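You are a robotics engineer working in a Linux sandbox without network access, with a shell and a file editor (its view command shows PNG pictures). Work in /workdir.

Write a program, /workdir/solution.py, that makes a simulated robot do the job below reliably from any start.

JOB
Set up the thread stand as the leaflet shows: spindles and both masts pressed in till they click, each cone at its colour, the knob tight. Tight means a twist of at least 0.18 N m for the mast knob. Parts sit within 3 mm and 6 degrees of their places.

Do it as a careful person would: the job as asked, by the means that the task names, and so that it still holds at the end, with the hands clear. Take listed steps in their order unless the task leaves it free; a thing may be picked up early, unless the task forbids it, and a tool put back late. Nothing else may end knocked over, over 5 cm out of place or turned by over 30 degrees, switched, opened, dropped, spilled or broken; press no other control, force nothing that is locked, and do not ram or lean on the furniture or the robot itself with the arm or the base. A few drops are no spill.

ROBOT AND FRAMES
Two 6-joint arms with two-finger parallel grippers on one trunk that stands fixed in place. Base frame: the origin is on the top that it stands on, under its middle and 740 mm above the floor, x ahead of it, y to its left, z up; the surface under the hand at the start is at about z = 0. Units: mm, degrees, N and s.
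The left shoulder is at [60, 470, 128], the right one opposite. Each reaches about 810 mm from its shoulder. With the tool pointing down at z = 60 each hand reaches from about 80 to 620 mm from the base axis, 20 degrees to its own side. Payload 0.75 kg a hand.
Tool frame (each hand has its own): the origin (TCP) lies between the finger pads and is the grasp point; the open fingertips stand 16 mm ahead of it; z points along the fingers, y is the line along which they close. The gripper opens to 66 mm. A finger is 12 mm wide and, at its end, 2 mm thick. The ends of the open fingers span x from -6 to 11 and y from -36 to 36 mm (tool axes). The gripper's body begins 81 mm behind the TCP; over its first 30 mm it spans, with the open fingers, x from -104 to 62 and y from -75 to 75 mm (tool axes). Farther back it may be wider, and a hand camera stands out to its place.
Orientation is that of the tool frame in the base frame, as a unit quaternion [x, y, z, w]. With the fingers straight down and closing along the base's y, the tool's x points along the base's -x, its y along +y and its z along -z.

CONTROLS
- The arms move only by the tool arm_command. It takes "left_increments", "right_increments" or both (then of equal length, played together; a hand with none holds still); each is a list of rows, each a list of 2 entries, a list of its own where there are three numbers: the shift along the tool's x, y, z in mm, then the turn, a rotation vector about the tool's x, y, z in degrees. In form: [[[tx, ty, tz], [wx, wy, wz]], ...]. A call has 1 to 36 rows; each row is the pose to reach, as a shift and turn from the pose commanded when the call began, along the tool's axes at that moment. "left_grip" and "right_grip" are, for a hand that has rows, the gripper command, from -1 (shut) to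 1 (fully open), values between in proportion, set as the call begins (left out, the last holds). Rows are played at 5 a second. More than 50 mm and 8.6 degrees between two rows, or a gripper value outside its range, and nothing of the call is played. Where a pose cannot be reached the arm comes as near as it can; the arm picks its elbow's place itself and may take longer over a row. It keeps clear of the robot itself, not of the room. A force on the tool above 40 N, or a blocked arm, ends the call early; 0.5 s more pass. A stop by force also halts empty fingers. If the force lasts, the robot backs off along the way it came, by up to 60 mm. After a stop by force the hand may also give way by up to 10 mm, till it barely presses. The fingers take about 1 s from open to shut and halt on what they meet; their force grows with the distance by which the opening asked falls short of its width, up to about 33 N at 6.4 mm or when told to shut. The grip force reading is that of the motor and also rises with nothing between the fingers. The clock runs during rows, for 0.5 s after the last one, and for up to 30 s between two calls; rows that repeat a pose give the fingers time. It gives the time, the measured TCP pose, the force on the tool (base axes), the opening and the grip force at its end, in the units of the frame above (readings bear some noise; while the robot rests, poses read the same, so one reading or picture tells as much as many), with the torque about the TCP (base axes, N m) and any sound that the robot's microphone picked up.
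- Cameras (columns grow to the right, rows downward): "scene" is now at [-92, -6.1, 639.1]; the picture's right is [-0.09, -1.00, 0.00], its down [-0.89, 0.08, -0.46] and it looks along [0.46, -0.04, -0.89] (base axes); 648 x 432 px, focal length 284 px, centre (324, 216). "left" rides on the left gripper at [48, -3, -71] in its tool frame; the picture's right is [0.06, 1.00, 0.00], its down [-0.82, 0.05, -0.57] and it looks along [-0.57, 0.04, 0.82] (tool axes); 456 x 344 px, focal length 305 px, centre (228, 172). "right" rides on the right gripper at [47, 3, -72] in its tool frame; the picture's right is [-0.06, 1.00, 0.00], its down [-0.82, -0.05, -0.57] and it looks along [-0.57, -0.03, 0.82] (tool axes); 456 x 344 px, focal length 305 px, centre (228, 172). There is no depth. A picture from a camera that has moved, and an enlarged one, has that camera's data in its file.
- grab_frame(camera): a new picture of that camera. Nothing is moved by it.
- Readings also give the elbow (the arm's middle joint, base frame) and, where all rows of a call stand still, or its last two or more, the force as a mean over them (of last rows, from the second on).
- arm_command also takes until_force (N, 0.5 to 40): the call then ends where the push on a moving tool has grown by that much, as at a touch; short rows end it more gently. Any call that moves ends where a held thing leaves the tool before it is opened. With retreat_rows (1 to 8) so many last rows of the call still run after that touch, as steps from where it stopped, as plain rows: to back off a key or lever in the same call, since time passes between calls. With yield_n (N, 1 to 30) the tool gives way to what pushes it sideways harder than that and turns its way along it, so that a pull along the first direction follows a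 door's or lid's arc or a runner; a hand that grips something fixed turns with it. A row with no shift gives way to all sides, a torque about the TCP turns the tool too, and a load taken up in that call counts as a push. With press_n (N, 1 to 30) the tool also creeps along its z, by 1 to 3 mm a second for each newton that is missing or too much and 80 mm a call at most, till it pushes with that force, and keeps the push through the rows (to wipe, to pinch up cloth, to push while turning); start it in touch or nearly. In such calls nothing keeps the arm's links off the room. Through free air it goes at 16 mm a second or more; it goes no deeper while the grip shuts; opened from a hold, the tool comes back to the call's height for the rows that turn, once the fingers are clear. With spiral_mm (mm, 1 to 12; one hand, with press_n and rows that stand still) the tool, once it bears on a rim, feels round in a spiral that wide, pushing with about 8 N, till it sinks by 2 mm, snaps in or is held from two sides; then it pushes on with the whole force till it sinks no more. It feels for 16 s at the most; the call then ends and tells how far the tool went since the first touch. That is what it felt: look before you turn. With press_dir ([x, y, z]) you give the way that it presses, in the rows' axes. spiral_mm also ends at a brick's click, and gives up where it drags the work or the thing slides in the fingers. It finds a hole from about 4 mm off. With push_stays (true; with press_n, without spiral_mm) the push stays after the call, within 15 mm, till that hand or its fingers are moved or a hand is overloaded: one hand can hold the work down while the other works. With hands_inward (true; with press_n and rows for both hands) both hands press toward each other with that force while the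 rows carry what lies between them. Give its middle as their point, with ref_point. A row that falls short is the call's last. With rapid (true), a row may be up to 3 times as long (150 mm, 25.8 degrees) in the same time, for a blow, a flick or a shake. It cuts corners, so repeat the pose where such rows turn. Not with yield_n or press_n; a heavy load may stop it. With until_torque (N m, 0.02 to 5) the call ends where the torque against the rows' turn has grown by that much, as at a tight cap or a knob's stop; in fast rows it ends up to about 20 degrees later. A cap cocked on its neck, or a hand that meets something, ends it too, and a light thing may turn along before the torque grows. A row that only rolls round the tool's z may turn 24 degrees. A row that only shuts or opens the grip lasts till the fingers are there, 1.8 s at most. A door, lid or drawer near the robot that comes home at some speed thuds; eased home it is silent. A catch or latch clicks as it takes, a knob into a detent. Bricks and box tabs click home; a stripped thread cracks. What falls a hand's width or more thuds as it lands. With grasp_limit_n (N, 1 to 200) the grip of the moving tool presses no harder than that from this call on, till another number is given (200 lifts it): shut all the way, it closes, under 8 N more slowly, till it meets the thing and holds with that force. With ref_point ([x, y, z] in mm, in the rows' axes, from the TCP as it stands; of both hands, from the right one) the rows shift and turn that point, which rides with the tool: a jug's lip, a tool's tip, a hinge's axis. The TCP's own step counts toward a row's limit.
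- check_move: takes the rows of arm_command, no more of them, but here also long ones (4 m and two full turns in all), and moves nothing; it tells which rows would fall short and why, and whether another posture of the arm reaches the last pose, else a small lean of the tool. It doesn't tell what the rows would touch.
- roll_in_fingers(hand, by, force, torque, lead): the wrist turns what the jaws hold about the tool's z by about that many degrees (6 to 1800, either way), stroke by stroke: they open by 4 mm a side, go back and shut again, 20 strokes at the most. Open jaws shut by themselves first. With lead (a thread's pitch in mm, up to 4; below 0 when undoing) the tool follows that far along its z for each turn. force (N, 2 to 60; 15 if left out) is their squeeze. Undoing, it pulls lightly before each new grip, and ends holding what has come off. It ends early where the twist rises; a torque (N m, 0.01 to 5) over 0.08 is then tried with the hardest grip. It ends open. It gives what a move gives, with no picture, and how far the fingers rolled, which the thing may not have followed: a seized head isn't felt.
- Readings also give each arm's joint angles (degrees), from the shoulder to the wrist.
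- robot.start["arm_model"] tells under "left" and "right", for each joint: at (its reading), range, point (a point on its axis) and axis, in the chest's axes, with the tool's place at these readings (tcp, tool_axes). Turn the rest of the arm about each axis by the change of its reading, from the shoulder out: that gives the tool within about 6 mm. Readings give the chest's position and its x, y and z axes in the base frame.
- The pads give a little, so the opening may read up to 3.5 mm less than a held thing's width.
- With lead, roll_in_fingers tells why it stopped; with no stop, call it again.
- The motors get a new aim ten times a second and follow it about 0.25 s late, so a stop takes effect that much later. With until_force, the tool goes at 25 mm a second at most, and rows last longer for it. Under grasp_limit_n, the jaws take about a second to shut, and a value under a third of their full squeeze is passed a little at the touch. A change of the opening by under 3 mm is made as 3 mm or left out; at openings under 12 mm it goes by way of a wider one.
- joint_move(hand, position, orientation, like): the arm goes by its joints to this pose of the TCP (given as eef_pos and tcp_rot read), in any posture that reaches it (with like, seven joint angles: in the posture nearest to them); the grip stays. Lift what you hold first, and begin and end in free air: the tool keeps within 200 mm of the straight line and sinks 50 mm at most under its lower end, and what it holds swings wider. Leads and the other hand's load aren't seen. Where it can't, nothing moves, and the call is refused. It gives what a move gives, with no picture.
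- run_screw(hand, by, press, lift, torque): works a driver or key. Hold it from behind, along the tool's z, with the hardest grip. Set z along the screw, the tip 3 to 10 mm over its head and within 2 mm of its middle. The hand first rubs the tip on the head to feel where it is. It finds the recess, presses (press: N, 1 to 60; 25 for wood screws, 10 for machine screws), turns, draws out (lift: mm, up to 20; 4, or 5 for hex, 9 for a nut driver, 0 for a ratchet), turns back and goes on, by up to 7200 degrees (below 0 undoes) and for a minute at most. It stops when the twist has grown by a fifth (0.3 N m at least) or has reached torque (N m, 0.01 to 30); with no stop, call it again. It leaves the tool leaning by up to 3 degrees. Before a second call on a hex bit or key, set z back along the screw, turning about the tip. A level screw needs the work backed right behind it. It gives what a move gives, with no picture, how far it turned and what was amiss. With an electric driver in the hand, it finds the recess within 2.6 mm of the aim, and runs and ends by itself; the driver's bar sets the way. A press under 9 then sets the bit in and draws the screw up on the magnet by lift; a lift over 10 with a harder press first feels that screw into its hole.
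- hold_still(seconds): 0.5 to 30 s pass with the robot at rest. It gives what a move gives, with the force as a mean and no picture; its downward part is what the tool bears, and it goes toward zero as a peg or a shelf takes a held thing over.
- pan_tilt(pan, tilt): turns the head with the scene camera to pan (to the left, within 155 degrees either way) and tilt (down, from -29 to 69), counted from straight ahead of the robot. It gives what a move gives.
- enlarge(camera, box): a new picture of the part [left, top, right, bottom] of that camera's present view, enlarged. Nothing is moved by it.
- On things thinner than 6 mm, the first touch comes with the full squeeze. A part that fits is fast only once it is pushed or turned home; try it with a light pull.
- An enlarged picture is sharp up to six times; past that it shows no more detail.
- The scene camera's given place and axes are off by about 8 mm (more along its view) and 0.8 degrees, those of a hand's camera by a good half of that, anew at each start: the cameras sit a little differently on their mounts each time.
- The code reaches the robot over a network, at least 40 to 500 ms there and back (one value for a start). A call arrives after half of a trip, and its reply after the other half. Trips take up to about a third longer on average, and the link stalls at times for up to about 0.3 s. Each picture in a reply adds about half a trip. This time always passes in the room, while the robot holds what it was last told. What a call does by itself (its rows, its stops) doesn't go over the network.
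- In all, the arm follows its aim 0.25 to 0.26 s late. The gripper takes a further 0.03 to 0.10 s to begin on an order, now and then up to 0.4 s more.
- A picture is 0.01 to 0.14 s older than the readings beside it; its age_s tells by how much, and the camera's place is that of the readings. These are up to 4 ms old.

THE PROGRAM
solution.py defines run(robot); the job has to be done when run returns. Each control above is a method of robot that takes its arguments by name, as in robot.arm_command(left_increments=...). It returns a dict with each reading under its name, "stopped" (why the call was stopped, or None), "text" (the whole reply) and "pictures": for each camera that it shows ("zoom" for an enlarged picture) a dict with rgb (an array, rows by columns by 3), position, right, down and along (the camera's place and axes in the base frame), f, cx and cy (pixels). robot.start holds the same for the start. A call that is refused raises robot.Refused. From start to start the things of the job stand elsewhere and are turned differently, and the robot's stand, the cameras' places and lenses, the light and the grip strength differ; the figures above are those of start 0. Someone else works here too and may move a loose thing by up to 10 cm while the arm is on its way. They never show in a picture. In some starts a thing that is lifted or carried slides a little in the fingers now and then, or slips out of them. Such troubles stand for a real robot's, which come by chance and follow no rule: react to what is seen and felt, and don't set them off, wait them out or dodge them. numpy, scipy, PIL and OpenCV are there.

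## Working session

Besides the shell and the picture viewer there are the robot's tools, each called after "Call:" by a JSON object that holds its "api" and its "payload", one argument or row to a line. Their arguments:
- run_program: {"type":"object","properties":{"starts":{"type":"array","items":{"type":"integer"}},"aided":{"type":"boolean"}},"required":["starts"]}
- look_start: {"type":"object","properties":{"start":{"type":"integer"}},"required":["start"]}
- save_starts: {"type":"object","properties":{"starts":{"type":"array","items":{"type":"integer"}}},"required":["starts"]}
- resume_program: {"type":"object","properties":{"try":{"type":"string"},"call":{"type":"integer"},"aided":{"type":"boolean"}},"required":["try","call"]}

Start 0 reads:
time: 0.0
left_eef_pos: [283.8, 60.5, 272.8]
left_tcp_rot: [0.001, 1.0, 0.005, -0.003]
left_wrist_force: [0.1, 0.0, -0.5]
left_moment: [-0.01, -0.03, 0.01]
left_gripper_width: 66.0
left_gripper_force: 0.0
left_joint angles: [61.3, 26.6, 0.0, 43.4, 0.0, 110.8, 61.2]
left_elbow: [149.9, 304.9, 369.9]
right_eef_pos: [345.1, -236.8, 262.9]
right_tcp_rot: [-0.001, 1.0, -0.003, -0.003]
right_wrist_force: [0.1, -0.2, 0.4]
right_moment: [0.0, -0.02, -0.02]
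right_gripper_width: 66.0
right_gripper_force: 0.0
right_joint angles: [39.3, 2.4, 0.0, 80.4, 0.0, 97.6, 39.2]
right_elbow: [116.0, -423.9, 425.0]
chest position: [0.1, 0.0, 128.2]
chest axes: [[1.0, -0.0002, 0.0], [0.0002, 1.0, 0.0], [0.0, 0.0, 1.0]]
head pan, tilt: [-5.1, 62.7]
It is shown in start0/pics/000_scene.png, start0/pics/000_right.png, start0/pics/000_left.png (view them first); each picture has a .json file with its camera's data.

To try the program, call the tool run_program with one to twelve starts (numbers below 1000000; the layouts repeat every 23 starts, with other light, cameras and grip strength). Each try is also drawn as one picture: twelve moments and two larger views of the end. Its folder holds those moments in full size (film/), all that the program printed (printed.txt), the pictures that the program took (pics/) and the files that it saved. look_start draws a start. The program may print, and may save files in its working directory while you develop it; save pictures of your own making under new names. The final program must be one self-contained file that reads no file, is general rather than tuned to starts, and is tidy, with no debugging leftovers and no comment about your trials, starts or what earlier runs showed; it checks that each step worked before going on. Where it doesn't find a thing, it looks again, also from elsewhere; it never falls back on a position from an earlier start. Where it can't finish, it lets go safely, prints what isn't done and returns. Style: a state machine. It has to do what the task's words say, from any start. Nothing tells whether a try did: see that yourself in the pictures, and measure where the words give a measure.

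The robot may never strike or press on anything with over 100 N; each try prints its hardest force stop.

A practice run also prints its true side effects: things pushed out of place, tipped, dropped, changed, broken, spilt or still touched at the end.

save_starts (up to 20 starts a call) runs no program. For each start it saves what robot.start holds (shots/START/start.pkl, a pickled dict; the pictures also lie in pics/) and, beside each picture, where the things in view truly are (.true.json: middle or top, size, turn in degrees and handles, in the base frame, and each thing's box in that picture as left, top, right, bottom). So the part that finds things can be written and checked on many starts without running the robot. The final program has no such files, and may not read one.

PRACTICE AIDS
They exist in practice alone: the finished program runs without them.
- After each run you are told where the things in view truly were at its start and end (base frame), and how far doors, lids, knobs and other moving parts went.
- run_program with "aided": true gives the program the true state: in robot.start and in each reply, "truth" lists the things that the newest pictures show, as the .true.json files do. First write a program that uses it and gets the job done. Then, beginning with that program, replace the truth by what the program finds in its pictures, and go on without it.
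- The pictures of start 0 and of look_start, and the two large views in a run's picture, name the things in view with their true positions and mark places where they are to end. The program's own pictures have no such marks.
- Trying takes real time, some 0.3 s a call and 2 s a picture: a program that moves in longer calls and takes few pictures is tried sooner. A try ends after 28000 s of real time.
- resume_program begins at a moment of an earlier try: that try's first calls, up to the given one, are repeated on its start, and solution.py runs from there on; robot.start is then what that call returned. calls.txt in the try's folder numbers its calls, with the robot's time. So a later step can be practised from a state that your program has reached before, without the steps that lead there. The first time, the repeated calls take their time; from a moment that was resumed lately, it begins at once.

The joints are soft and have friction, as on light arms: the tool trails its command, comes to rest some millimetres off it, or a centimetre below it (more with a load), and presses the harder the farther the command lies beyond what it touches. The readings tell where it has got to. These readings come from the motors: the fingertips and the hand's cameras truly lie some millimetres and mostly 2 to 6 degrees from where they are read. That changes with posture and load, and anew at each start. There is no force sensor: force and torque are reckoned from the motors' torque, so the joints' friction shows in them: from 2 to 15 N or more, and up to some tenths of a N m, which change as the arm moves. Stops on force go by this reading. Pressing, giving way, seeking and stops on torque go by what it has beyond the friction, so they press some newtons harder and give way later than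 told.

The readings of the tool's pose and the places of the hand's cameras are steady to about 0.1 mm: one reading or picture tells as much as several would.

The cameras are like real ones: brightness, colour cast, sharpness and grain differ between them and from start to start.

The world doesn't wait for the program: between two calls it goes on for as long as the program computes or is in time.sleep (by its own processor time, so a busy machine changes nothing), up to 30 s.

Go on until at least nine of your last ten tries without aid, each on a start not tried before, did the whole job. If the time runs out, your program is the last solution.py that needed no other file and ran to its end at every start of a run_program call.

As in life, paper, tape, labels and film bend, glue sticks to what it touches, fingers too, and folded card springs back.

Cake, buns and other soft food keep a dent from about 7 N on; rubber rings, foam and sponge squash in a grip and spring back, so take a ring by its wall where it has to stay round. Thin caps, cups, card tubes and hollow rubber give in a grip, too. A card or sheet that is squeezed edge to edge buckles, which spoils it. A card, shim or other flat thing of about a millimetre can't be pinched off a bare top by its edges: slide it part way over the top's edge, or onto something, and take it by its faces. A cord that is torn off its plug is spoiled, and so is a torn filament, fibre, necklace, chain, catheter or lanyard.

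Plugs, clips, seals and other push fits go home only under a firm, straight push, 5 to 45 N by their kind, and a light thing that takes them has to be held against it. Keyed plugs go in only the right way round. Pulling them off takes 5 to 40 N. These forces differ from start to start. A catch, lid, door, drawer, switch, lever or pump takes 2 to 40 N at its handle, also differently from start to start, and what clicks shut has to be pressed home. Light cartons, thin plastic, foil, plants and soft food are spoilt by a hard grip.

```bash
cd /workdir; ls -laR . | head -50; nproc; free -g; python3 -c "import sys, numpy, scipy, cv2, PIL; print(sys.version, numpy.__version__, scipy.__version__, cv2.__version__, PIL.__version__)"; for f in start0/pics/*.json; do echo $f; cat $f; echo; done
```

```text
.:
total 16
drwxr-xr-x  4 agent agent 4096 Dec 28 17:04 .
drwxr-xr-x 22 root  root  4096 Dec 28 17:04 ..
drwxr-xr-x  2 agent agent 4096 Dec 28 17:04 pics
drwxr-xr-x  3 agent agent 4096 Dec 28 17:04 start0

./pics:
total 8
drwxr-xr-x 2 agent agent 4096 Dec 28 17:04 .
drwxr-xr-x 4 agent agent 4096 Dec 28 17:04 ..

./start0:
total 12
drwxr-xr-x 3 agent agent 4096 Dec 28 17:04 .
drwxr-xr-x 4 agent agent 4096 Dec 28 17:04 ..
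drwxr-xr-x 2 agent agent 4096 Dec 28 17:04 pics

./start0/pics:
total 840
drwxr-xr-x 2 agent agent   4096 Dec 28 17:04 .
drwxr-xr-x 3 agent agent   4096 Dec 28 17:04 ..
-rw-r--r-- 1 agent agent    193 Jan  1  1970 000_left.json
-rw-r--r-- 1 agent agent 189333 Jan  1  1970 000_left.png
-rw-r--r-- 1 agent agent    197 Jan  1  1970 000_right.json
-rw-r--r-- 1 agent agent 220875 Jan  1  1970 000_right.png
-rw-r--r-- 1 agent agent    193 Jan  1  1970 000_scene.json
-rw-r--r-- 1 agent agent 422728 Jan  1  1970 000_scene.png
2
               total        used        free      shared  buff/cache   available
Mem:               3           0           3           0           0           3
Swap:              0           0           0
3.13.15 (main, Aug  5 2026, 12:25:43) [GCC 15.3.0] 2.3.5 1.16.1 4.12.0 12.3.0
start0/pics/000_left.json
{"position": [237.3, 56.2, 345.7], "right": [-0.0589, 0.9982, 0.012], "down": [0.8194, 0.0415, 0.5717], "along": [0.5702, 0.0435, -0.8204], "f": 305.3, "cx": 228.0, "cy": 172.0, "age_s": 0.073}
start0/pics/000_right.json
{"position": [297.5, -234.1, 334.3], "right": [0.058, 0.9983, -0.0055], "down": [0.8199, -0.0445, 0.5708], "along": [0.5696, -0.0376, -0.8211], "f": 305.3, "cx": 228.0, "cy": 172.0, "age_s": 0.075}
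start0/pics/000_scene.json
{"position": [-92.0, -6.1, 639.1], "right": [-0.0896, -0.996, 0.0], "down": [-0.8854, 0.0797, -0.458], "along": [0.4562, -0.0411, -0.8889], "f": 284.3, "cx": 324.0, "cy": 216.0, "age_s": 0.063}
```

View /workdir/start0/pics/000_scene.png

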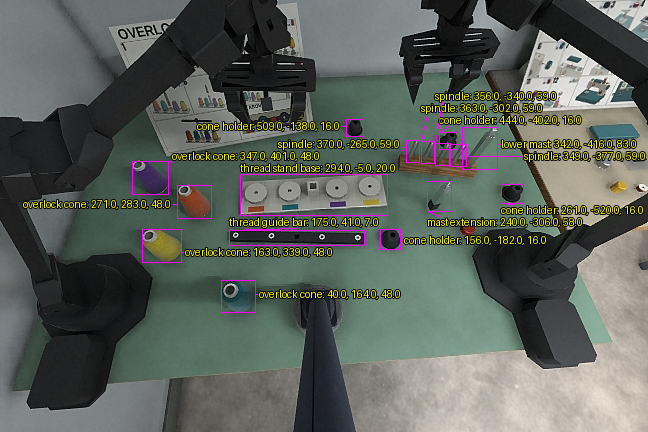

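View /workdir/start0/pics/000_right.png

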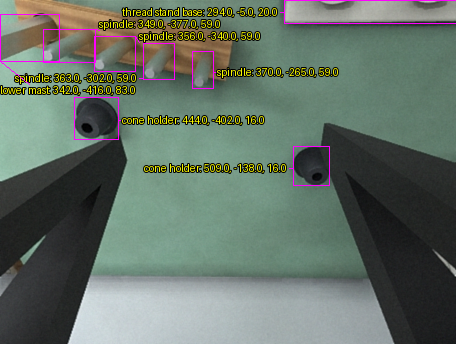

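View /workdir/start0/pics/000_left.png

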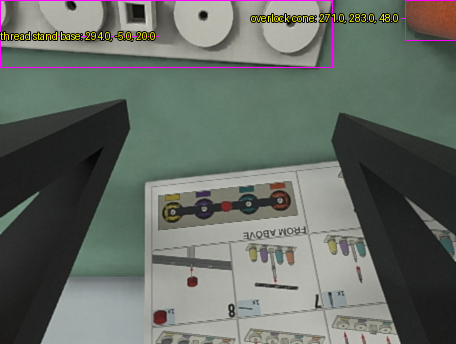

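Call:
{"api": "save_starts", "payload": {
  "starts": [0,1,2,3,4,5,6,7,8,9,10,11,12,13,14,15,16,17,18,19]
}}

```text
shots/0: start.pkl, pics/000_scene.true.json, pics/000_right.true.json, pics/000_left.true.json
shots/1: start.pkl, pics/000_scene.true.json, pics/000_right.true.json, pics/000_left.true.json
shots/2: start.pkl, pics/000_scene.true.json, pics/000_right.true.json, pics/000_left.true.json
shots/3: start.pkl, pics/000_scene.true.json, pics/000_right.true.json, pics/000_left.true.json
shots/4: start.pkl, pics/000_scene.true.json, pics/000_right.true.json, pics/000_left.true.json
shots/5: start.pkl, pics/000_scene.true.json, pics/000_right.true.json, pics/000_left.true.json
shots/6: start.pkl, pics/000_scene.true.json, pics/000_right.true.json, pics/000_left.true.json
shots/7: start.pkl, pics/000_scene.true.json, pics/000_right.true.json, pics/000_left.true.json
shots/8: start.pkl, pics/000_scene.true.json, pics/000_right.true.json, pics/000_left.true.json
shots/9: start.pkl, pics/000_scene.true.json, pics/000_right.true.json, pics/000_left.true.json
shots/10: start.pkl, pics/000_scene.true.json, pics/000_right.true.json, pics/000_left.true.json
shots/11: start.pkl, pics/000_scene.true.json, pics/000_right.true.json, pics/000_left.true.json
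shots/12: start.pkl, pics/000_scene.true.json, pics/000_right.true.json, pics/000_left.true.json
shots/13: start.pkl, pics/000_scene.true.json, pics/000_right.true.json, pics/000_left.true.json
shots/14: start.pkl, pics/000_scene.true.json, pics/000_right.true.json, pics/000_left.true.json
shots/15: start.pkl, pics/000_scene.true.json, pics/000_right.true.json, pics/000_left.true.json
shots/16: start.pkl, pics/000_scene.true.json, pics/000_right.true.json, pics/000_left.true.json
shots/17: start.pkl, pics/000_scene.true.json, pics/000_right.true.json, pics/000_left.true.json
shots/18: start.pkl, pics/000_scene.true.json, pics/000_right.true.json, pics/000_left.true.json
shots/19: start.pkl, pics/000_scene.true.json, pics/000_right.true.json, pics/000_left.true.json
```

Call:
{"api": "look_start", "payload": {
  "start": 1
}}

```text
time: 0.0
left_eef_pos: [346.7, 74.7, 240.8]
left_tcp_rot: [0.001, 1.0, 0.005, -0.004]
left_wrist_force: [-0.3, -0.4, 0.2]
left_moment: [-0.03, -0.01, 0.01]
left_gripper_width: 66.0
left_gripper_force: 0.0
left_joint angles: [54.0, 30.3, 0.0, 43.6, 0.0, 106.9, 53.9]
left_elbow: [179.2, 306.0, 357.1]
right_eef_pos: [349.2, -230.3, 252.2]
right_tcp_rot: [-0.001, 1.0, -0.004, -0.003]
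right_wrist_force: [-0.8, 0.4, 0.1]
right_moment: [0.02, -0.02, -0.03]
right_gripper_width: 66.0
right_gripper_force: 0.0
right_joint angles: [39.7, 3.8, 0.0, 80.8, 0.0, 96.1, 39.5]
right_elbow: [120.9, -419.0, 423.0]
chest position: [-0.1, -0.1, 128.0]
chest axes: [[1.0, 0.0, 0.0], [0.0, 1.0, 0.0], [0.0, 0.0, 1.0]]
head pan, tilt: [-2.5, 60.0]
pictures: runs/002_start1/pics/000_scene.png, runs/002_start1/pics/000_right.png, runs/002_start1/pics/000_left.png
```

```bash
cd /workdir; ls -R shots/0; for f in shots/0/pics/*.true.json; do echo $f; cat $f; echo; done; python3 -c "
import pickle
d=pickle.load(open('shots/0/start.pkl','rb'))
for k,v in d.items():
    if k=='pictures':
        for c,p in v.items(): print(c,{a:(b.shape if hasattr(b,'shape') else b) for a,b in p.items()})
    else: print(k,repr(v))
"
```

```text
shots/0:
pics
start.pkl

shots/0/pics:
000_left.json
000_left.png
000_left.true.json
000_right.json
000_right.png
000_right.true.json
000_scene.json
000_scene.png
000_scene.true.json
shots/0/pics/000_left.true.json
{"time_s": 0.0, "things": [{"name": "thread stand base", "centre": [294.0, -5.0, 20.0], "size": [370.0, 97.0, 39.0], "yaw": -90.0, "tilt": 0, "foot_top_z": [0.0, 39.0], "box": [0, 0, 332, 67]}, {"name": "cone holder", "centre": [444.0, -402.0, 16.0], "size": [48.0, 48.0, 32.0], "yaw": 111.0, "tilt": 0, "foot_top_z": [0.0, 32.0]}, {"name": "overlock cone", "centre": [271.0, 283.0, 48.0], "size": [58.0, 58.0, 95.0], "yaw": -175.0, "tilt": 0, "foot_top_z": [0.0, 95.0], "box": [405, 0, 456, 40]}, {"name": "cone holder", "centre": [156.0, -182.0, 16.0], "size": [48.0, 48.0, 32.0], "yaw": -148.0, "tilt": 0, "foot_top_z": [0.0, 32.0]}, {"name": "overlock cone", "centre": [40.0, 164.0, 48.0], "size": [58.0, 58.0, 95.0], "yaw": -158.0, "tilt": 0, "foot_top_z":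 [0.0, 95.0]}, {"name": "cone holder", "centre": [509.0, -138.0, 16.0], "size": [48.0, 48.0, 32.0], "yaw": 128.0, "tilt": 0, "foot_top_z": [0.0, 32.0]}, {"name": "overlock cone", "centre": [347.0, 401.0, 48.0], "size": [58.0, 58.0, 95.0], "yaw": -19.0, "tilt": 0, "foot_top_z": [0.0, 95.0]}, {"name": "cone holder", "centre": [261.0, -520.0, 16.0], "size": [48.0, 48.0, 32.0], "yaw": 113.0, "tilt": 0, "foot_top_z": [0.0, 32.0]}, {"name": "overlock cone", "centre": [163.0, 339.0, 48.0], "size": [58.0, 58.0, 95.0], "yaw": -9.0, "tilt": 0, "foot_top_z": [0.0, 95.0]}, {"name": "thread guide bar", "centre": [175.0, 41.0, 7.0], "size": [320.0, 24.0, 14.0], "yaw": 85.0, "tilt": 0, "foot_top_z": [0.0, 14.0]}, {"name": "spindle", "centre": [370.0, -265.0, 59.0], "size": [12.0, 12.0, 87.0], "yaw": -100.0, "tilt": 0, "foot_top_z": [15.0, 102.0]}, {"name": "spindle", "centre": [363.0, -302.0, 59.0], "size": [12.0, 12.0, 87.0], "yaw": -100.0, "tilt": 0, "foot_top_z": [15.0, 102.0]}, {"name": "spindle", "centre": [356.0, -340.0, 59.0], "size": [12.0, 12.0, 87.0], "yaw": -100.0, "tilt": 0, "foot_top_z": [15.0, 102.0]}, {"name": "spindle", "centre": [349.0, -377.0, 59.0], "size": [12.0, 12.0, 87.0], "yaw": -100.0, "tilt": 0, "foot_top_z": [15.0, 102.0]}, {"name": "lower mast", "centre": [342.0, -416.0, 83.0], "size": [16.0, 16.0, 158.0], "yaw": -100.0, "tilt": 0, "foot_top_z": [4.0, 162.0]}, {"name": "mast extension", "centre": [240.0, -306.0, 58.0], "size": [19.0, 19.0, 115.0], "yaw": -77.0, "tilt": 0, "foot_top_z": [0.0, 115.0]}]}
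shots/0/pics/000_right.true.json
{"time_s": 0.0, "things": [{"name": "thread stand base", "centre": [294.0, -5.0, 20.0], "size": [370.0, 97.0, 39.0], "yaw": -90.0, "tilt": 0, "foot_top_z": [0.0, 39.0], "box": [284, 0, 456, 23]}, {"name": "cone holder", "centre": [444.0, -402.0, 16.0], "size": [48.0, 48.0, 32.0], "yaw": 111.0, "tilt": 0, "foot_top_z": [0.0, 32.0], "box": [74, 97, 118, 139]}, {"name": "overlock cone", "centre": [271.0, 283.0, 48.0], "size": [58.0, 58.0, 95.0], "yaw": -175.0, "tilt": 0, "foot_top_z": [0.0, 95.0]}, {"name": "cone holder", "centre": [156.0, -182.0, 16.0], "size": [48.0, 48.0, 32.0], "yaw": -148.0, "tilt": 0, "foot_top_z": [0.0, 32.0]}, {"name": "overlock cone", "centre": [40.0, 164.0, 48.0], "size": [58.0, 58.0, 95.0], "yaw": -158.0, "tilt": 0, "foot_top_z": [0.0, 95.0]}, {"name": "cone holder", "centre": [509.0, -138.0, 16.0], "size": [48.0, 48.0, 32.0], "yaw": 128.0, "tilt": 0, "foot_top_z": [0.0, 32.0], "box": [293, 146, 329, 185]}, {"name": "overlock cone", "centre": [347.0, 401.0, 48.0], "size": [58.0, 58.0, 95.0], "yaw": -19.0, "tilt": 0, "foot_top_z": [0.0, 95.0]}, {"name": "cone holder", "centre": [261.0, -520.0, 16.0], "size": [48.0, 48.0, 32.0], "yaw": 113.0, "tilt": 0, "foot_top_z": [0.0, 32.0]}, {"name": "overlock cone", "centre": [163.0, 339.0, 48.0], "size": [58.0, 58.0, 95.0], "yaw": -9.0, "tilt": 0, "foot_top_z": [0.0, 95.0]}, {"name": "thread guide bar", "centre": [175.0, 41.0, 7.0], "size": [320.0, 24.0, 14.0], "yaw": 85.0, "tilt": 0, "foot_top_z": [0.0, 14.0]}, {"name": "spindle", "centre": [370.0, -265.0, 59.0], "size": [12.0, 12.0, 87.0], "yaw": -100.0, "tilt": 0, "foot_top_z": [15.0, 102.0], "box": [192, 51, 213, 88]}, {"name": "spindle", "centre": [363.0, -302.0, 59.0], "size": [12.0, 12.0, 87.0], "yaw": -100.0, "tilt":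 0, "foot_top_z": [15.0, 102.0], "box": [143, 43, 174, 79]}, {"name": "spindle", "centre": [356.0, -340.0, 59.0], "size": [12.0, 12.0, 87.0], "yaw": -100.0, "tilt": 0, "foot_top_z": [15.0, 102.0], "box": [94, 36, 135, 71]}, {"name": "spindle", "centre": [349.0, -377.0, 59.0], "size": [12.0, 12.0, 87.0], "yaw": -100.0, "tilt": 0, "foot_top_z": [15.0, 102.0], "box": [43, 29, 95, 62]}, {"name": "lower mast", "centre": [342.0, -416.0, 83.0], "size": [16.0, 16.0, 158.0], "yaw": -100.0, "tilt": 0, "foot_top_z": [4.0, 162.0], "box": [0, 14, 59, 61]}, {"name": "mast extension", "centre": [240.0, -306.0, 58.0], "size": [19.0, 19.0, 115.0], "yaw": -77.0, "tilt": 0, "foot_top_z": [0.0, 115.0]}]}
shots/0/pics/000_scene.true.json
{"time_s": 0.0, "things": [{"name": "thread stand base", "centre": [294.0, -5.0, 20.0], "size": [370.0, 97.0, 39.0], "yaw": -90.0, "tilt": 0, "foot_top_z": [0.0, 39.0], "box": [240, 174, 387, 215]}, {"name": "cone holder", "centre": [444.0, -402.0, 16.0], "size": [48.0, 48.0, 32.0], "yaw": 111.0, "tilt": 0, "foot_top_z": [0.0, 32.0], "box": [439, 132, 457, 149]}, {"name": "overlock cone", "centre": [271.0, 283.0, 48.0], "size": [58.0, 58.0, 95.0], "yaw": -175.0, "tilt": 0, "foot_top_z": [0.0, 95.0], "box": [177, 185, 211, 218]}, {"name": "cone holder", "centre": [156.0, -182.0, 16.0], "size": [48.0, 48.0, 32.0], "yaw": -148.0, "tilt": 0, "foot_top_z": [0.0, 32.0], "box": [380, 229, 400, 249]}, {"name": "overlock cone", "centre": [40.0, 164.0, 48.0], "size": [58.0, 58.0, 95.0], "yaw": -158.0, "tilt": 0, "foot_top_z": [0.0, 95.0], "box": [221, 280, 255, 312]}, {"name": "cone holder", "centre": [509.0, -138.0, 16.0], "size": [48.0, 48.0, 32.0], "yaw": 128.0, "tilt": 0, "foot_top_z": [0.0, 32.0], "box": [346, 119, 363, 136]}, {"name": "overlock cone", "centre":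 [347.0, 401.0, 48.0], "size": [58.0, 58.0, 95.0], "yaw": -19.0, "tilt": 0, "foot_top_z": [0.0, 95.0], "box": [132, 161, 168, 194]}, {"name": "cone holder", "centre": [261.0, -520.0, 16.0], "size": [48.0, 48.0, 32.0], "yaw": 113.0, "tilt": 0, "foot_top_z": [0.0, 32.0], "box": [501, 184, 523, 203]}, {"name": "overlock cone", "centre": [163.0, 339.0, 48.0], "size": [58.0, 58.0, 95.0], "yaw": -9.0, "tilt": 0, "foot_top_z": [0.0, 95.0], "box": [142, 229, 181, 262]}, {"name": "thread guide bar", "centre": [175.0, 41.0, 7.0], "size": [320.0, 24.0, 14.0], "yaw": 85.0, "tilt": 0, "foot_top_z": [0.0, 14.0], "box": [229, 230, 364, 245]}, {"name": "spindle", "centre": [370.0, -265.0, 59.0], "size": [12.0, 12.0, 87.0], "yaw": -100.0, "tilt": 0, "foot_top_z": [15.0, 102.0], "box": [406, 140, 419, 162]}, {"name": "spindle", "centre": [363.0, -302.0, 59.0], "size": [12.0, 12.0, 87.0], "yaw": -100.0, "tilt": 0, "foot_top_z": [15.0, 102.0], "box": [421, 141, 434, 163]}, {"name": "spindle", "centre": [356.0, -340.0, 59.0], "size": [12.0, 12.0, 87.0], "yaw": -100.0, "tilt": 0, "foot_top_z": [15.0, 102.0], "box": [435, 143, 450, 165]}, {"name": "spindle", "centre": [349.0, -377.0, 59.0], "size": [12.0, 12.0, 87.0], "yaw": -100.0, "tilt": 0, "foot_top_z": [15.0, 102.0], "box": [449, 144, 466, 166]}, {"name": "lower mast", "centre": [342.0, -416.0, 83.0], "size": [16.0, 16.0, 158.0], "yaw": -100.0, "tilt": 0, "foot_top_z": [4.0, 162.0], "box": [462, 127, 497, 169]}, {"name": "mast extension", "centre": [240.0, -306.0, 58.0], "size": [19.0, 19.0, 115.0], "yaw": -77.0, "tilt": 0, "foot_top_z": [0.0, 115.0], "box": [427, 181, 451, 211]}]}
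stopped None
text 'time: 0.0\nleft_eef_pos: [283.8, 60.5, 272.8]\nleft_tcp_rot: [0.001, 1.0, 0.005, -0.003]\nleft_wrist_force: [0.1, 0.0, -0.5]\nleft_moment: [-0.01, -0.03, 0.01]\nleft_gripper_width: 66.0\nleft_gripper_force: 0.0\nleft_joint angles: [61.3, 26.6, 0.0, 43.4, 0.0, 110.8, 61.2]\nleft_elbow: [149.9, 304.9, 369.9]\nright_eef_pos: [345.1, -236.8, 262.9]\nright_tcp_rot: [-0.001, 1.0, -0.003, -0.003]\nright_wrist_force: [0.1, -0.2, 0.4]\nright_moment: [0.0, -0.02, -0.02]\nright_gripper_width: 66.0\nright_gripper_force: 0.0\nright_joint angles: [39.3, 2.4, 0.0, 80.4, 0.0, 97.6, 39.2]\nright_elbow: [116.0, -423.9, 425.0]\nchest position: [0.1, 0.0, 128.2]\nchest axes: [[1.0, -0.0002, 0.0], [0.0002, 1.0, 0.0], [0.0, 0.0, 1.0]]\nhead pan, tilt: [-5.1, 62.7]'
time 0.0
left_eef_pos [283.8, 60.5, 272.8]
left_tcp_rot [0.001, 1.0, 0.005, -0.003]
left_wrist_force [0.1, 0.0, -0.5]
left_moment [-0.01, -0.03, 0.01]
left_gripper_width 66.0
left_gripper_force 0.0
left_joint angles [61.3, 26.6, 0.0, 43.4, 0.0, 110.8, 61.2]
left_elbow [149.9, 304.9, 369.9]
right_eef_pos [345.1, -236.8, 262.9]
right_tcp_rot [-0.001, 1.0, -0.003, -0.003]
right_wrist_force [0.1, -0.2, 0.4]
right_moment [0.0, -0.02, -0.02]
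right_gripper_width 66.0
right_gripper_force 0.0
right_joint angles [39.3, 2.4, 0.0, 80.4, 0.0, 97.6, 39.2]
right_elbow [116.0, -423.9, 425.0]
chest position [0.1, 0.0, 128.2]
chest axes [[1.0, -0.0002, 0.0], [0.0002, 1.0, 0.0], [0.0, 0.0, 1.0]]
head pan, tilt [-5.1, 62.7]
scene {'position': (3,), 'right': (3,), 'down': (3,), 'along': (3,), 'f': 284.3, 'cx': 324.0, 'cy': 216.0, 'age_s': 0.063, 'rgb': (432, 648, 3)}
right {'position': (3,), 'right': (3,), 'down': (3,), 'along': (3,), 'f': 305.3, 'cx': 228.0, 'cy': 172.0, 'age_s': 0.075, 'rgb': (344, 456, 3)}
left {'position': (3,), 'right': (3,), 'down': (3,), 'along': (3,), 'f': 305.3, 'cx': 228.0, 'cy': 172.0, 'age_s': 0.073, 'rgb': (344, 456, 3)}
arm_model {'left': {'at': [61.35, 26.57, 0.0, 43.37, 0.01, 110.8, 61.24], 'range': [[-175.0, 175.0], [-104.0, 70.0], [0.0, 0.0], [2.0, 178.0], [-175.0, 175.0], [-105.0, 126.0], [-175.0, 175.0]], 'point': [[60.0, 470.0, -48.0], [60.0, 470.0, 0.0], [60.0, 470.0, 0.0], [149.9, 305.5, 241.7], [240.0, 140.6, 310.3], [285.0, 58.2, 344.6], [284.4, 59.4, 239.9]], 'axis': [[0.0, 0.0, -1.0], [0.8775, 0.4795, 0.0], [0.0, 0.0, 0.0], [0.8775, 0.4795, 0.0], [-0.4505, 0.8243, -0.3429], [0.8776, 0.4795, -0.0002], [0.0063, -0.0113, 0.9999]], 'slides': [False, False, False, False, False, False, False], 'tcp': [283.8, 60.5, 144.9], 'tool_axes': [[-1.0, 0.0011, 0.0056], [0.0012, 0.9999, 0.0113], [-0.0055, 0.0113, -0.9999]]}, 'right': {'at': [39.29, 2.44, 0.0, 80.42, 0.01, 97.64, 39.16], 'range': [[-175.0, 175.0], [-104.0, 70.0], [0.0, 0.0], [2.0, 178.0], [-175.0, 175.0], [-105.0, 126.0], [-175.0, 175.0]], 'point': [[60.0, -470.0, -48.0], [60.0, -470.0, 0.0], [60.0, -470.0, 0.0], [115.9, -424.2, 297.2], [269.5, -298.6, 322.1], [346.3, -235.8, 334.5], [345.6, -236.3, 229.8]], 'axis': [[0.0, 0.0, 1.0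], [-0.6332, 0.774, 0.0], [0.0, 0.0, 0.0], [-0.6332, 0.774, 0.0], [0.768, 0.6283, 0.1244], [-0.6332, 0.774, 0.0001], [-0.0067, -0.0053, -1.0]], 'slides': [False, False, False, False, False, False, False], 'tcp': [345.0, -236.8, 134.8], 'tool_axes': [[-1.0, -0.0014, 0.006], [-0.0014, 1.0, -0.0053], [-0.0059, -0.0053, -1.0]]}}
```

View /workdir/runs/002_start1/pics/000_scene.png

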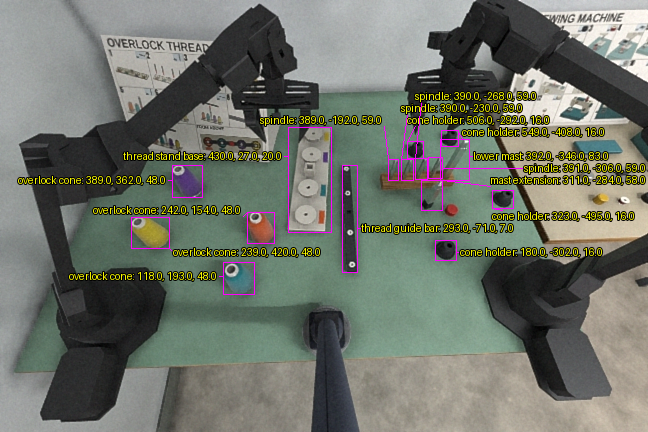

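Call:
{"api": "save_starts", "payload": {
  "starts": [20,21,22]
}}

```text
shots/20: start.pkl, pics/000_scene.true.json, pics/000_right.true.json, pics/000_left.true.json
shots/21: start.pkl, pics/000_scene.true.json, pics/000_right.true.json, pics/000_left.true.json
shots/22: start.pkl, pics/000_scene.true.json, pics/000_right.true.json, pics/000_left.true.json
```

```bash
cd /workdir; mkdir -p view; cat > t_list.py <<'E'
import json,glob
from PIL import Image
for s in range(23):
    t=json.load(open(f'shots/{s}/pics/000_scene.true.json'))['things']
    print('==',s)
    d={}
    for x in t: d.setdefault(x['name'],[]).append((int(x['centre'][0]),int(x['centre'][1]),int(x['yaw'])))
    for k,v in d.items(): print('  ',k,v, [x['size'] for x in t if x['name']==k][0], [x['foot_top_z'] for x in t if x['name']==k][0])
for k in range(4):
    im=Image.new('RGB',(648*2,432*3))
    for i in range(6):
        s=k*6+i
        if s<23: im.paste(Image.open(f'shots/{s}/pics/000_scene.png'),((i%2)*648,(i//2)*432))
    im.save(f'view/m{k}.png')
E
python3 t_list.py | head -120
```

```text
== 0
   thread stand base [(294, -5, -90)] [370.0, 97.0, 39.0] [0.0, 39.0]
   cone holder [(444, -402, 111), (156, -182, -148), (509, -138, 128), (261, -520, 113)] [48.0, 48.0, 32.0] [0.0, 32.0]
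   overlock cone [(271, 283, -175), (40, 164, -158), (347, 401, -19), (163, 339, -9)] [58.0, 58.0, 95.0] [0.0, 95.0]
   thread guide bar [(175, 41, 85)] [320.0, 24.0, 14.0] [0.0, 14.0]
   spindle [(370, -265, -100), (363, -302, -100), (356, -340, -100), (349, -377, -100)] [12.0, 12.0, 87.0] [15.0, 102.0]
   lower mast [(342, -416, -100)] [16.0, 16.0, 158.0] [4.0, 162.0]
   mast extension [(240, -306, -77)] [19.0, 19.0, 115.0] [0.0, 115.0]
== 1
   thread stand base [(430, 27, -5)] [370.0, 97.0, 39.0] [0.0, 39.0]
   cone holder [(549, -408, 143), (180, -302, 70), (323, -495, 118), (506, -292, 53)] [48.0, 48.0, 32.0] [0.0, 32.0]
   overlock cone [(242, 154, 76), (118, 193, 169), (389, 362, -151), (239, 420, 155)] [58.0, 58.0, 95.0] [0.0, 95.0]
   thread guide bar [(293, -71, 178)] [320.0, 24.0, 14.0] [0.0, 14.0]
   spindle [(389, -192, -89), (390, -230, -89), (390, -268, -89), (391, -306, -89)] [12.0, 12.0, 87.0] [15.0, 102.0]
   lower mast [(392, -346, -89)] [16.0, 16.0, 158.0] [4.0, 162.0]
   mast extension [(311, -284, -72)] [19.0, 19.0, 115.0] [0.0, 115.0]
== 2
   thread stand base [(343, 31, -91)] [370.0, 97.0, 39.0] [0.0, 39.0]
   cone holder [(392, -355, -105), (458, -460, 153), (484, 6, -91), (240, -169, 98)] [48.0, 48.0, 32.0] [0.0, 32.0]
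   overlock cone [(385, 315, -83), (291, 288, -74), (387, 406, 93), (297, 488, 175)] [58.0, 58.0, 95.0] [0.0, 95.0]
   thread guide bar [(170, 85, -59)] [320.0, 24.0, 14.0] [0.0, 14.0]
   spindle [(480, -203, -78), (488, -240, -78), (495, -277, -78), (503, -314, -78)] [12.0, 12.0, 87.0] [15.0, 102.0]
   lower mast [(511, -353, -78)] [16.0, 16.0, 158.0] [4.0, 162.0]
   mast extension [(309, -390, -106)] [19.0, 19.0, 115.0] [0.0, 115.0]
== 3
   thread stand base [(294, -5, -90)] [370.0, 97.0, 39.0] [0.0, 39.0]
   cone holder [(502, -167, -117), (11, -195, 80), (262, -267, 111), (274, -519, -41)] [48.0, 48.0, 32.0] [0.0, 32.0]
   overlock cone [(341, 274, -106), (98, 224, 128), (302, 418, -13), (65, 329, -64)] [58.0, 58.0, 95.0] [0.0, 95.0]
   thread guide bar [(107, 0, 97)] [320.0, 24.0, 14.0] [0.0, 14.0]
   spindle [(361, -294, -70), (374, -329, -70), (387, -365, -70), (400, -401, -70)] [12.0, 12.0, 87.0] [15.0, 102.0]
   lower mast [(414, -438, -70)] [16.0, 16.0, 158.0] [4.0, 162.0]
   mast extension [(303, -424, -121)] [19.0, 19.0, 115.0] [0.0, 115.0]
== 4
   thread stand base [(367, 70, 93)] [370.0, 97.0, 39.0] [0.0, 39.0]
   cone holder [(82, -250, -122), (138, -54, -88), (488, -454, 68), (541, -251, 62)] [48.0, 48.0, 32.0] [0.0, 32.0]
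   overlock cone [(318, 311, -11), (171, 254, 131), (356, 428, 18), (203, 371, 53)] [58.0, 58.0, 95.0] [0.0, 95.0]
   thread guide bar [(237, -10, -89)] [320.0, 24.0, 14.0] [0.0, 14.0]
   spindle [(306, -164, -59), (326, -197, -59), (346, -229, -59), (365, -262, -59)] [12.0, 12.0, 87.0] [15.0, 102.0]
   lower mast [(386, -296, -59)] [16.0, 16.0, 158.0] [4.0, 162.0]
   mast extension [(243, -232, -53)] [19.0, 19.0, 115.0] [0.0, 115.0]
== 5
   thread stand base [(373, 34, -96)] [370.0, 97.0, 39.0] [0.0, 39.0]
   cone holder [(158, -109, 161), (186, -306, -32), (579, -158, -119), (161, -202, 148)] [48.0, 48.0, 32.0] [0.0, 32.0]
   overlock cone [(414, 300, 146), (203, 277, 85), (353, 442, 8), (184, 375, -147)] [58.0, 58.0, 95.0] [0.0, 95.0]
   thread guide bar [(156, 81, -122)] [320.0, 24.0, 14.0] [0.0, 14.0]
   spindle [(393, -229, -87), (395, -267, -87), (397, -305, -87), (399, -343, -87)] [12.0, 12.0, 87.0] [15.0, 102.0]
   lower mast [(401, -383, -87)] [16.0, 16.0, 158.0] [4.0, 162.0]
   mast extension [(334, -301, -53)] [19.0, 19.0, 115.0] [0.0, 115.0]
== 6
   thread stand base [(306, 46, -84)] [370.0, 97.0, 39.0] [0.0, 39.0]
   cone holder [(509, -382, 14), (290, -214, 61), (425, -7, -89), (209, -314, -70)] [48.0, 48.0, 32.0] [0.0, 32.0]
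   overlock cone [(421, 300, -96), (295, 314, -78), (427, 388, -13), (341, 496, -160)] [58.0, 58.0, 95.0] [0.0, 95.0]
   thread guide bar [(151, 111, -78)] [320.0, 24.0, 14.0] [0.0, 14.0]
   spindle [(426, -130, -61), (445, -164, -61), (463, -197, -61), (481, -230, -61)] [12.0, 12.0, 87.0] [15.0, 102.0]
   lower mast [(501, -265, -61)] [16.0, 16.0, 158.0] [4.0, 162.0]
   mast extension [(386, -356, -119)] [19.0, 19.0, 115.0] [0.0, 115.0]
== 7
   thread stand base [(522, -22, -11)] [370.0, 97.0, 39.0] [0.0, 39.0]
   cone holder [(547, -221, 141), (146, -122, 164), (137, 0, -39), (283, -173, 109)] [48.0, 48.0, 32.0] [0.0, 32.0]
   overlock cone [(357, 182, -120), (242, 272, 4), (319, 394, -53), (300, 494, 2)] [58.0, 58.0, 95.0] [0.0, 95.0]
   thread guide bar [(269, 42, -93)] [320.0, 24.0, 14.0] [0.0, 14.0]
   spindle [(419, -210, -91), (418, -248, -91), (418, -286, -91), (417, -324, -91)] [12.0, 12.0, 87.0] [15.0, 102.0]
   lower mast [(416, -364, -91)] [16.0, 16.0, 158.0] [4.0, 162.0]
   mast extension [(292, -346, -112)] [19.0, 19.0, 115.0] [0.0, 115.0]
== 8
   thread stand base [(334, 42, -92)] [370.0, 97.0, 39.0] [0.0, 39.0]
   cone holder [(214, -410, 47), (554, -193, -17), (465, -7, 113), (163, -306, -17)] [48.0, 48.0, 32.0] [0.0, 32.0]
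   overlock cone [(432, 299, -99), (248, 281, 104), (379, 465, 37), (233, 486, 21)] [58.0, 58.0, 95.0] [0.0, 95.0]
   thread guide bar [(194, 29, 107)] [320.0, 24.0, 14.0] [0.0, 14.0]
   spindle [(401, -258, -89), (402, -296, -89), (403, -334, -89), (403, -372, -89)] [12.0, 12.0, 87.0] [15.0, 102.0]
   lower mast [(404, -412, -89)] [16.0, 16.0, 158.0] [4.0, 162.0]
   mast extension [(335, -352, -71)] [19.0, 19.0, 115.0] [0.0, 115.0]
== 9
   thread stand base [(425, -77, 156)] [370.0, 97.0, 39.0] [0.0, 39.0]
   cone holder [(30, -221, -129), (211, -281, 49), (121, 13, -20), (110, -294, 22)] [48.0, 48.0, 32.0] [0.0, 32.0]
   overlock cone [(327, 184, -107), (182, 206, -95), (337, 341, -122), (230, 326, 57)] [58.0, 58.0, 95.0] [0.0, 95.0]
   thread guide bar [(196, -1, -92)] [320.0, 24.0, 14.0] [0.0, 14.0]
   spindle [(444, -273, -116), (428, -307, -116), (411, -342, -116), (395, -376, -116)] [12.0, 12.0, 87.0] [15.0, 102.0]
   lower mast [(377, -412, -116)] [16.0, 16.0, 158.0] [4.0, 162.0]
   mast extension [(214, -386, -70)] [19.0, 19.0, 115.0] [0.0, 115.0]
== 10
   thread stand base [(319, 30, -88)] [370.0, 97.0, 39.0] [0.0, 39.0]
   cone holder [(573, -75, -138), (310, -393, 117), (490, -12, 71), (311, -210, -103)] [48.0, 48.0, 32.0] [0.0, 32.0]
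   overlock cone [(408, 299, -112), (201, 227, -170), (467, 405, 171), (260, 486, 119)] [58.0, 58.0, 95.0] [0.0, 95.0]
   thread guide bar [(174, -23, -75)] [320.0, 24.0, 14.0] [0.0, 14.0]
   spindle [(447, -203, -107), (436, -239, -107), (425, -275, -107), (415, -312, -107)] [12.0, 12.0, 87.0] [15.0, 102.0]
   lower mast [(403, -350, -107)] [16.0, 16.0, 158.0] [4.0, 162.0]
   mast extension [(259, -281, -77)] [19.0, 19.0, 115.0] [0.0, 115.0]
== 11
   thread stand base [(331, 21, -89)] [370.0, 97.0, 39.0] [0.0, 39.0]
   cone holder [(468, -108, 80), (178, -223, 110), (265, -229, 80), (97, -50, -4)] [48.0, 48.0, 32.0] [0.0, 32.0]
   overlock cone [(381, 348, -115), (151, 295, -175), (445, 472, -92), (218, 414, 110)] [58.0, 58.0, 95.0] [0.0, 95.0]
   thread guide bar [(234, 30, -86)] [320.0, 24.0, 14.0] [0.0, 14.0]
   spindle [(473, -232, -64), (489, -266, -64), (506, -300, -64), (522, -335, -64)] [12.0, 12.0, 87.0] [15.0, 102.0]
   lower mast [(539, -371, -64)] [16.0, 16.0, 158.0] [4.0, 162.0]
   mast extension [(260, -386, -52)] [19.0, 19.0, 115.0] [0.0, 115.0]
== 12
   thread stand base [(323, -30, -85)] [370.0, 97.0, 39.0] [0.0, 39.0]
   cone holder [(51, -118, 96), (549, -245, 82), (129, -298, -129), (215, -332, -87)] [48.0, 48.0, 32.0] [0.0, 32.0]
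   overlock cone [(339, 237, -58), (141, 203, -110), (237, 293, 43), (134, 305, 160)] [58.0, 58.0, 95.0] [0.0, 95.0]
   thread guide bar [(161, -36, 79)] [320.0, 24.0, 14.0] [0.0, 14.0]
   spindle [(336, -276, -83), (341, -313, -83), (345, -351, -83), (350, -389, -83)] [12.0, 12.0, 87.0] [15.0, 102.0]
   lower mast [(354, -429, -83)] [16.0, 16.0, 158.0] [4.0, 162.0]
   mast extension [(272, -312, -94)] [19.0, 19.0, 115.0] [0.0, 115.0]
== 13
   thread stand base [(361, 32, -95)] [370.0, 97.0, 39.0] [0.0, 39.0]
   cone holder [(174, -303, 44), (619, -217, -16), (586, -99, 124), (483, -118, 62)] [48.0, 48.0, 32.0] [0.0, 32.0]
   overlock cone [(450, 278, -105), (175, 300, 107), (416, 399, 158), (226, 466, 131)] [58.0, 58.0, 95.0] [0.0, 95.0]
   thread guide bar [(209, 13, 74)] [320.0, 24.0, 14.0] [0.0, 14.0]
   spindle [(406, -204, -92), (404, -242, -92), (403, -280, -92), (402, -318, -92)] [12.0, 12.0, 87.0] [15.0, 102.0]
   lower mast [(400, -358, -92)] [16.0, 16.0, 158.0] [4.0, 162.0]
   mast extension [(222, -232, -86)] [19.0, 19.0, 115.0] [0.0, 115.0]
== 14
   thread stand base [(434, -5, 174)] [370.0, 97.0, 39.0] [0.0, 39.0]
   cone holder [(84, -329, -56), (238, -264, -150), (48, -178, 87), (269, -145, 114)] [48.0, 48.0, 32.0] [0.0, 32.0]
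   overlock cone [(292, 140, -24), (280, 265, 12), (307, 393, -91), (114, 342, -97)] [58.0, 58.0, 95.0] [0.0, 95.0]
   thread guide bar [(188, -14, -91)] [320.0, 24.0, 14.0] [0.0, 14.0]
   spindle [(351, -187, -62), (368, -221, -62), (386, -254, -62), (403, -288, -62)] [12.0, 12.0, 87.0] [15.0, 102.0]
   lower mast [(422, -324, -62)] [16.0, 16.0, 158.0] [4.0, 162.0]
   mast extension [(331, -420, -78)] [19.0, 19.0, 115.0] [0.0, 115.0]
```

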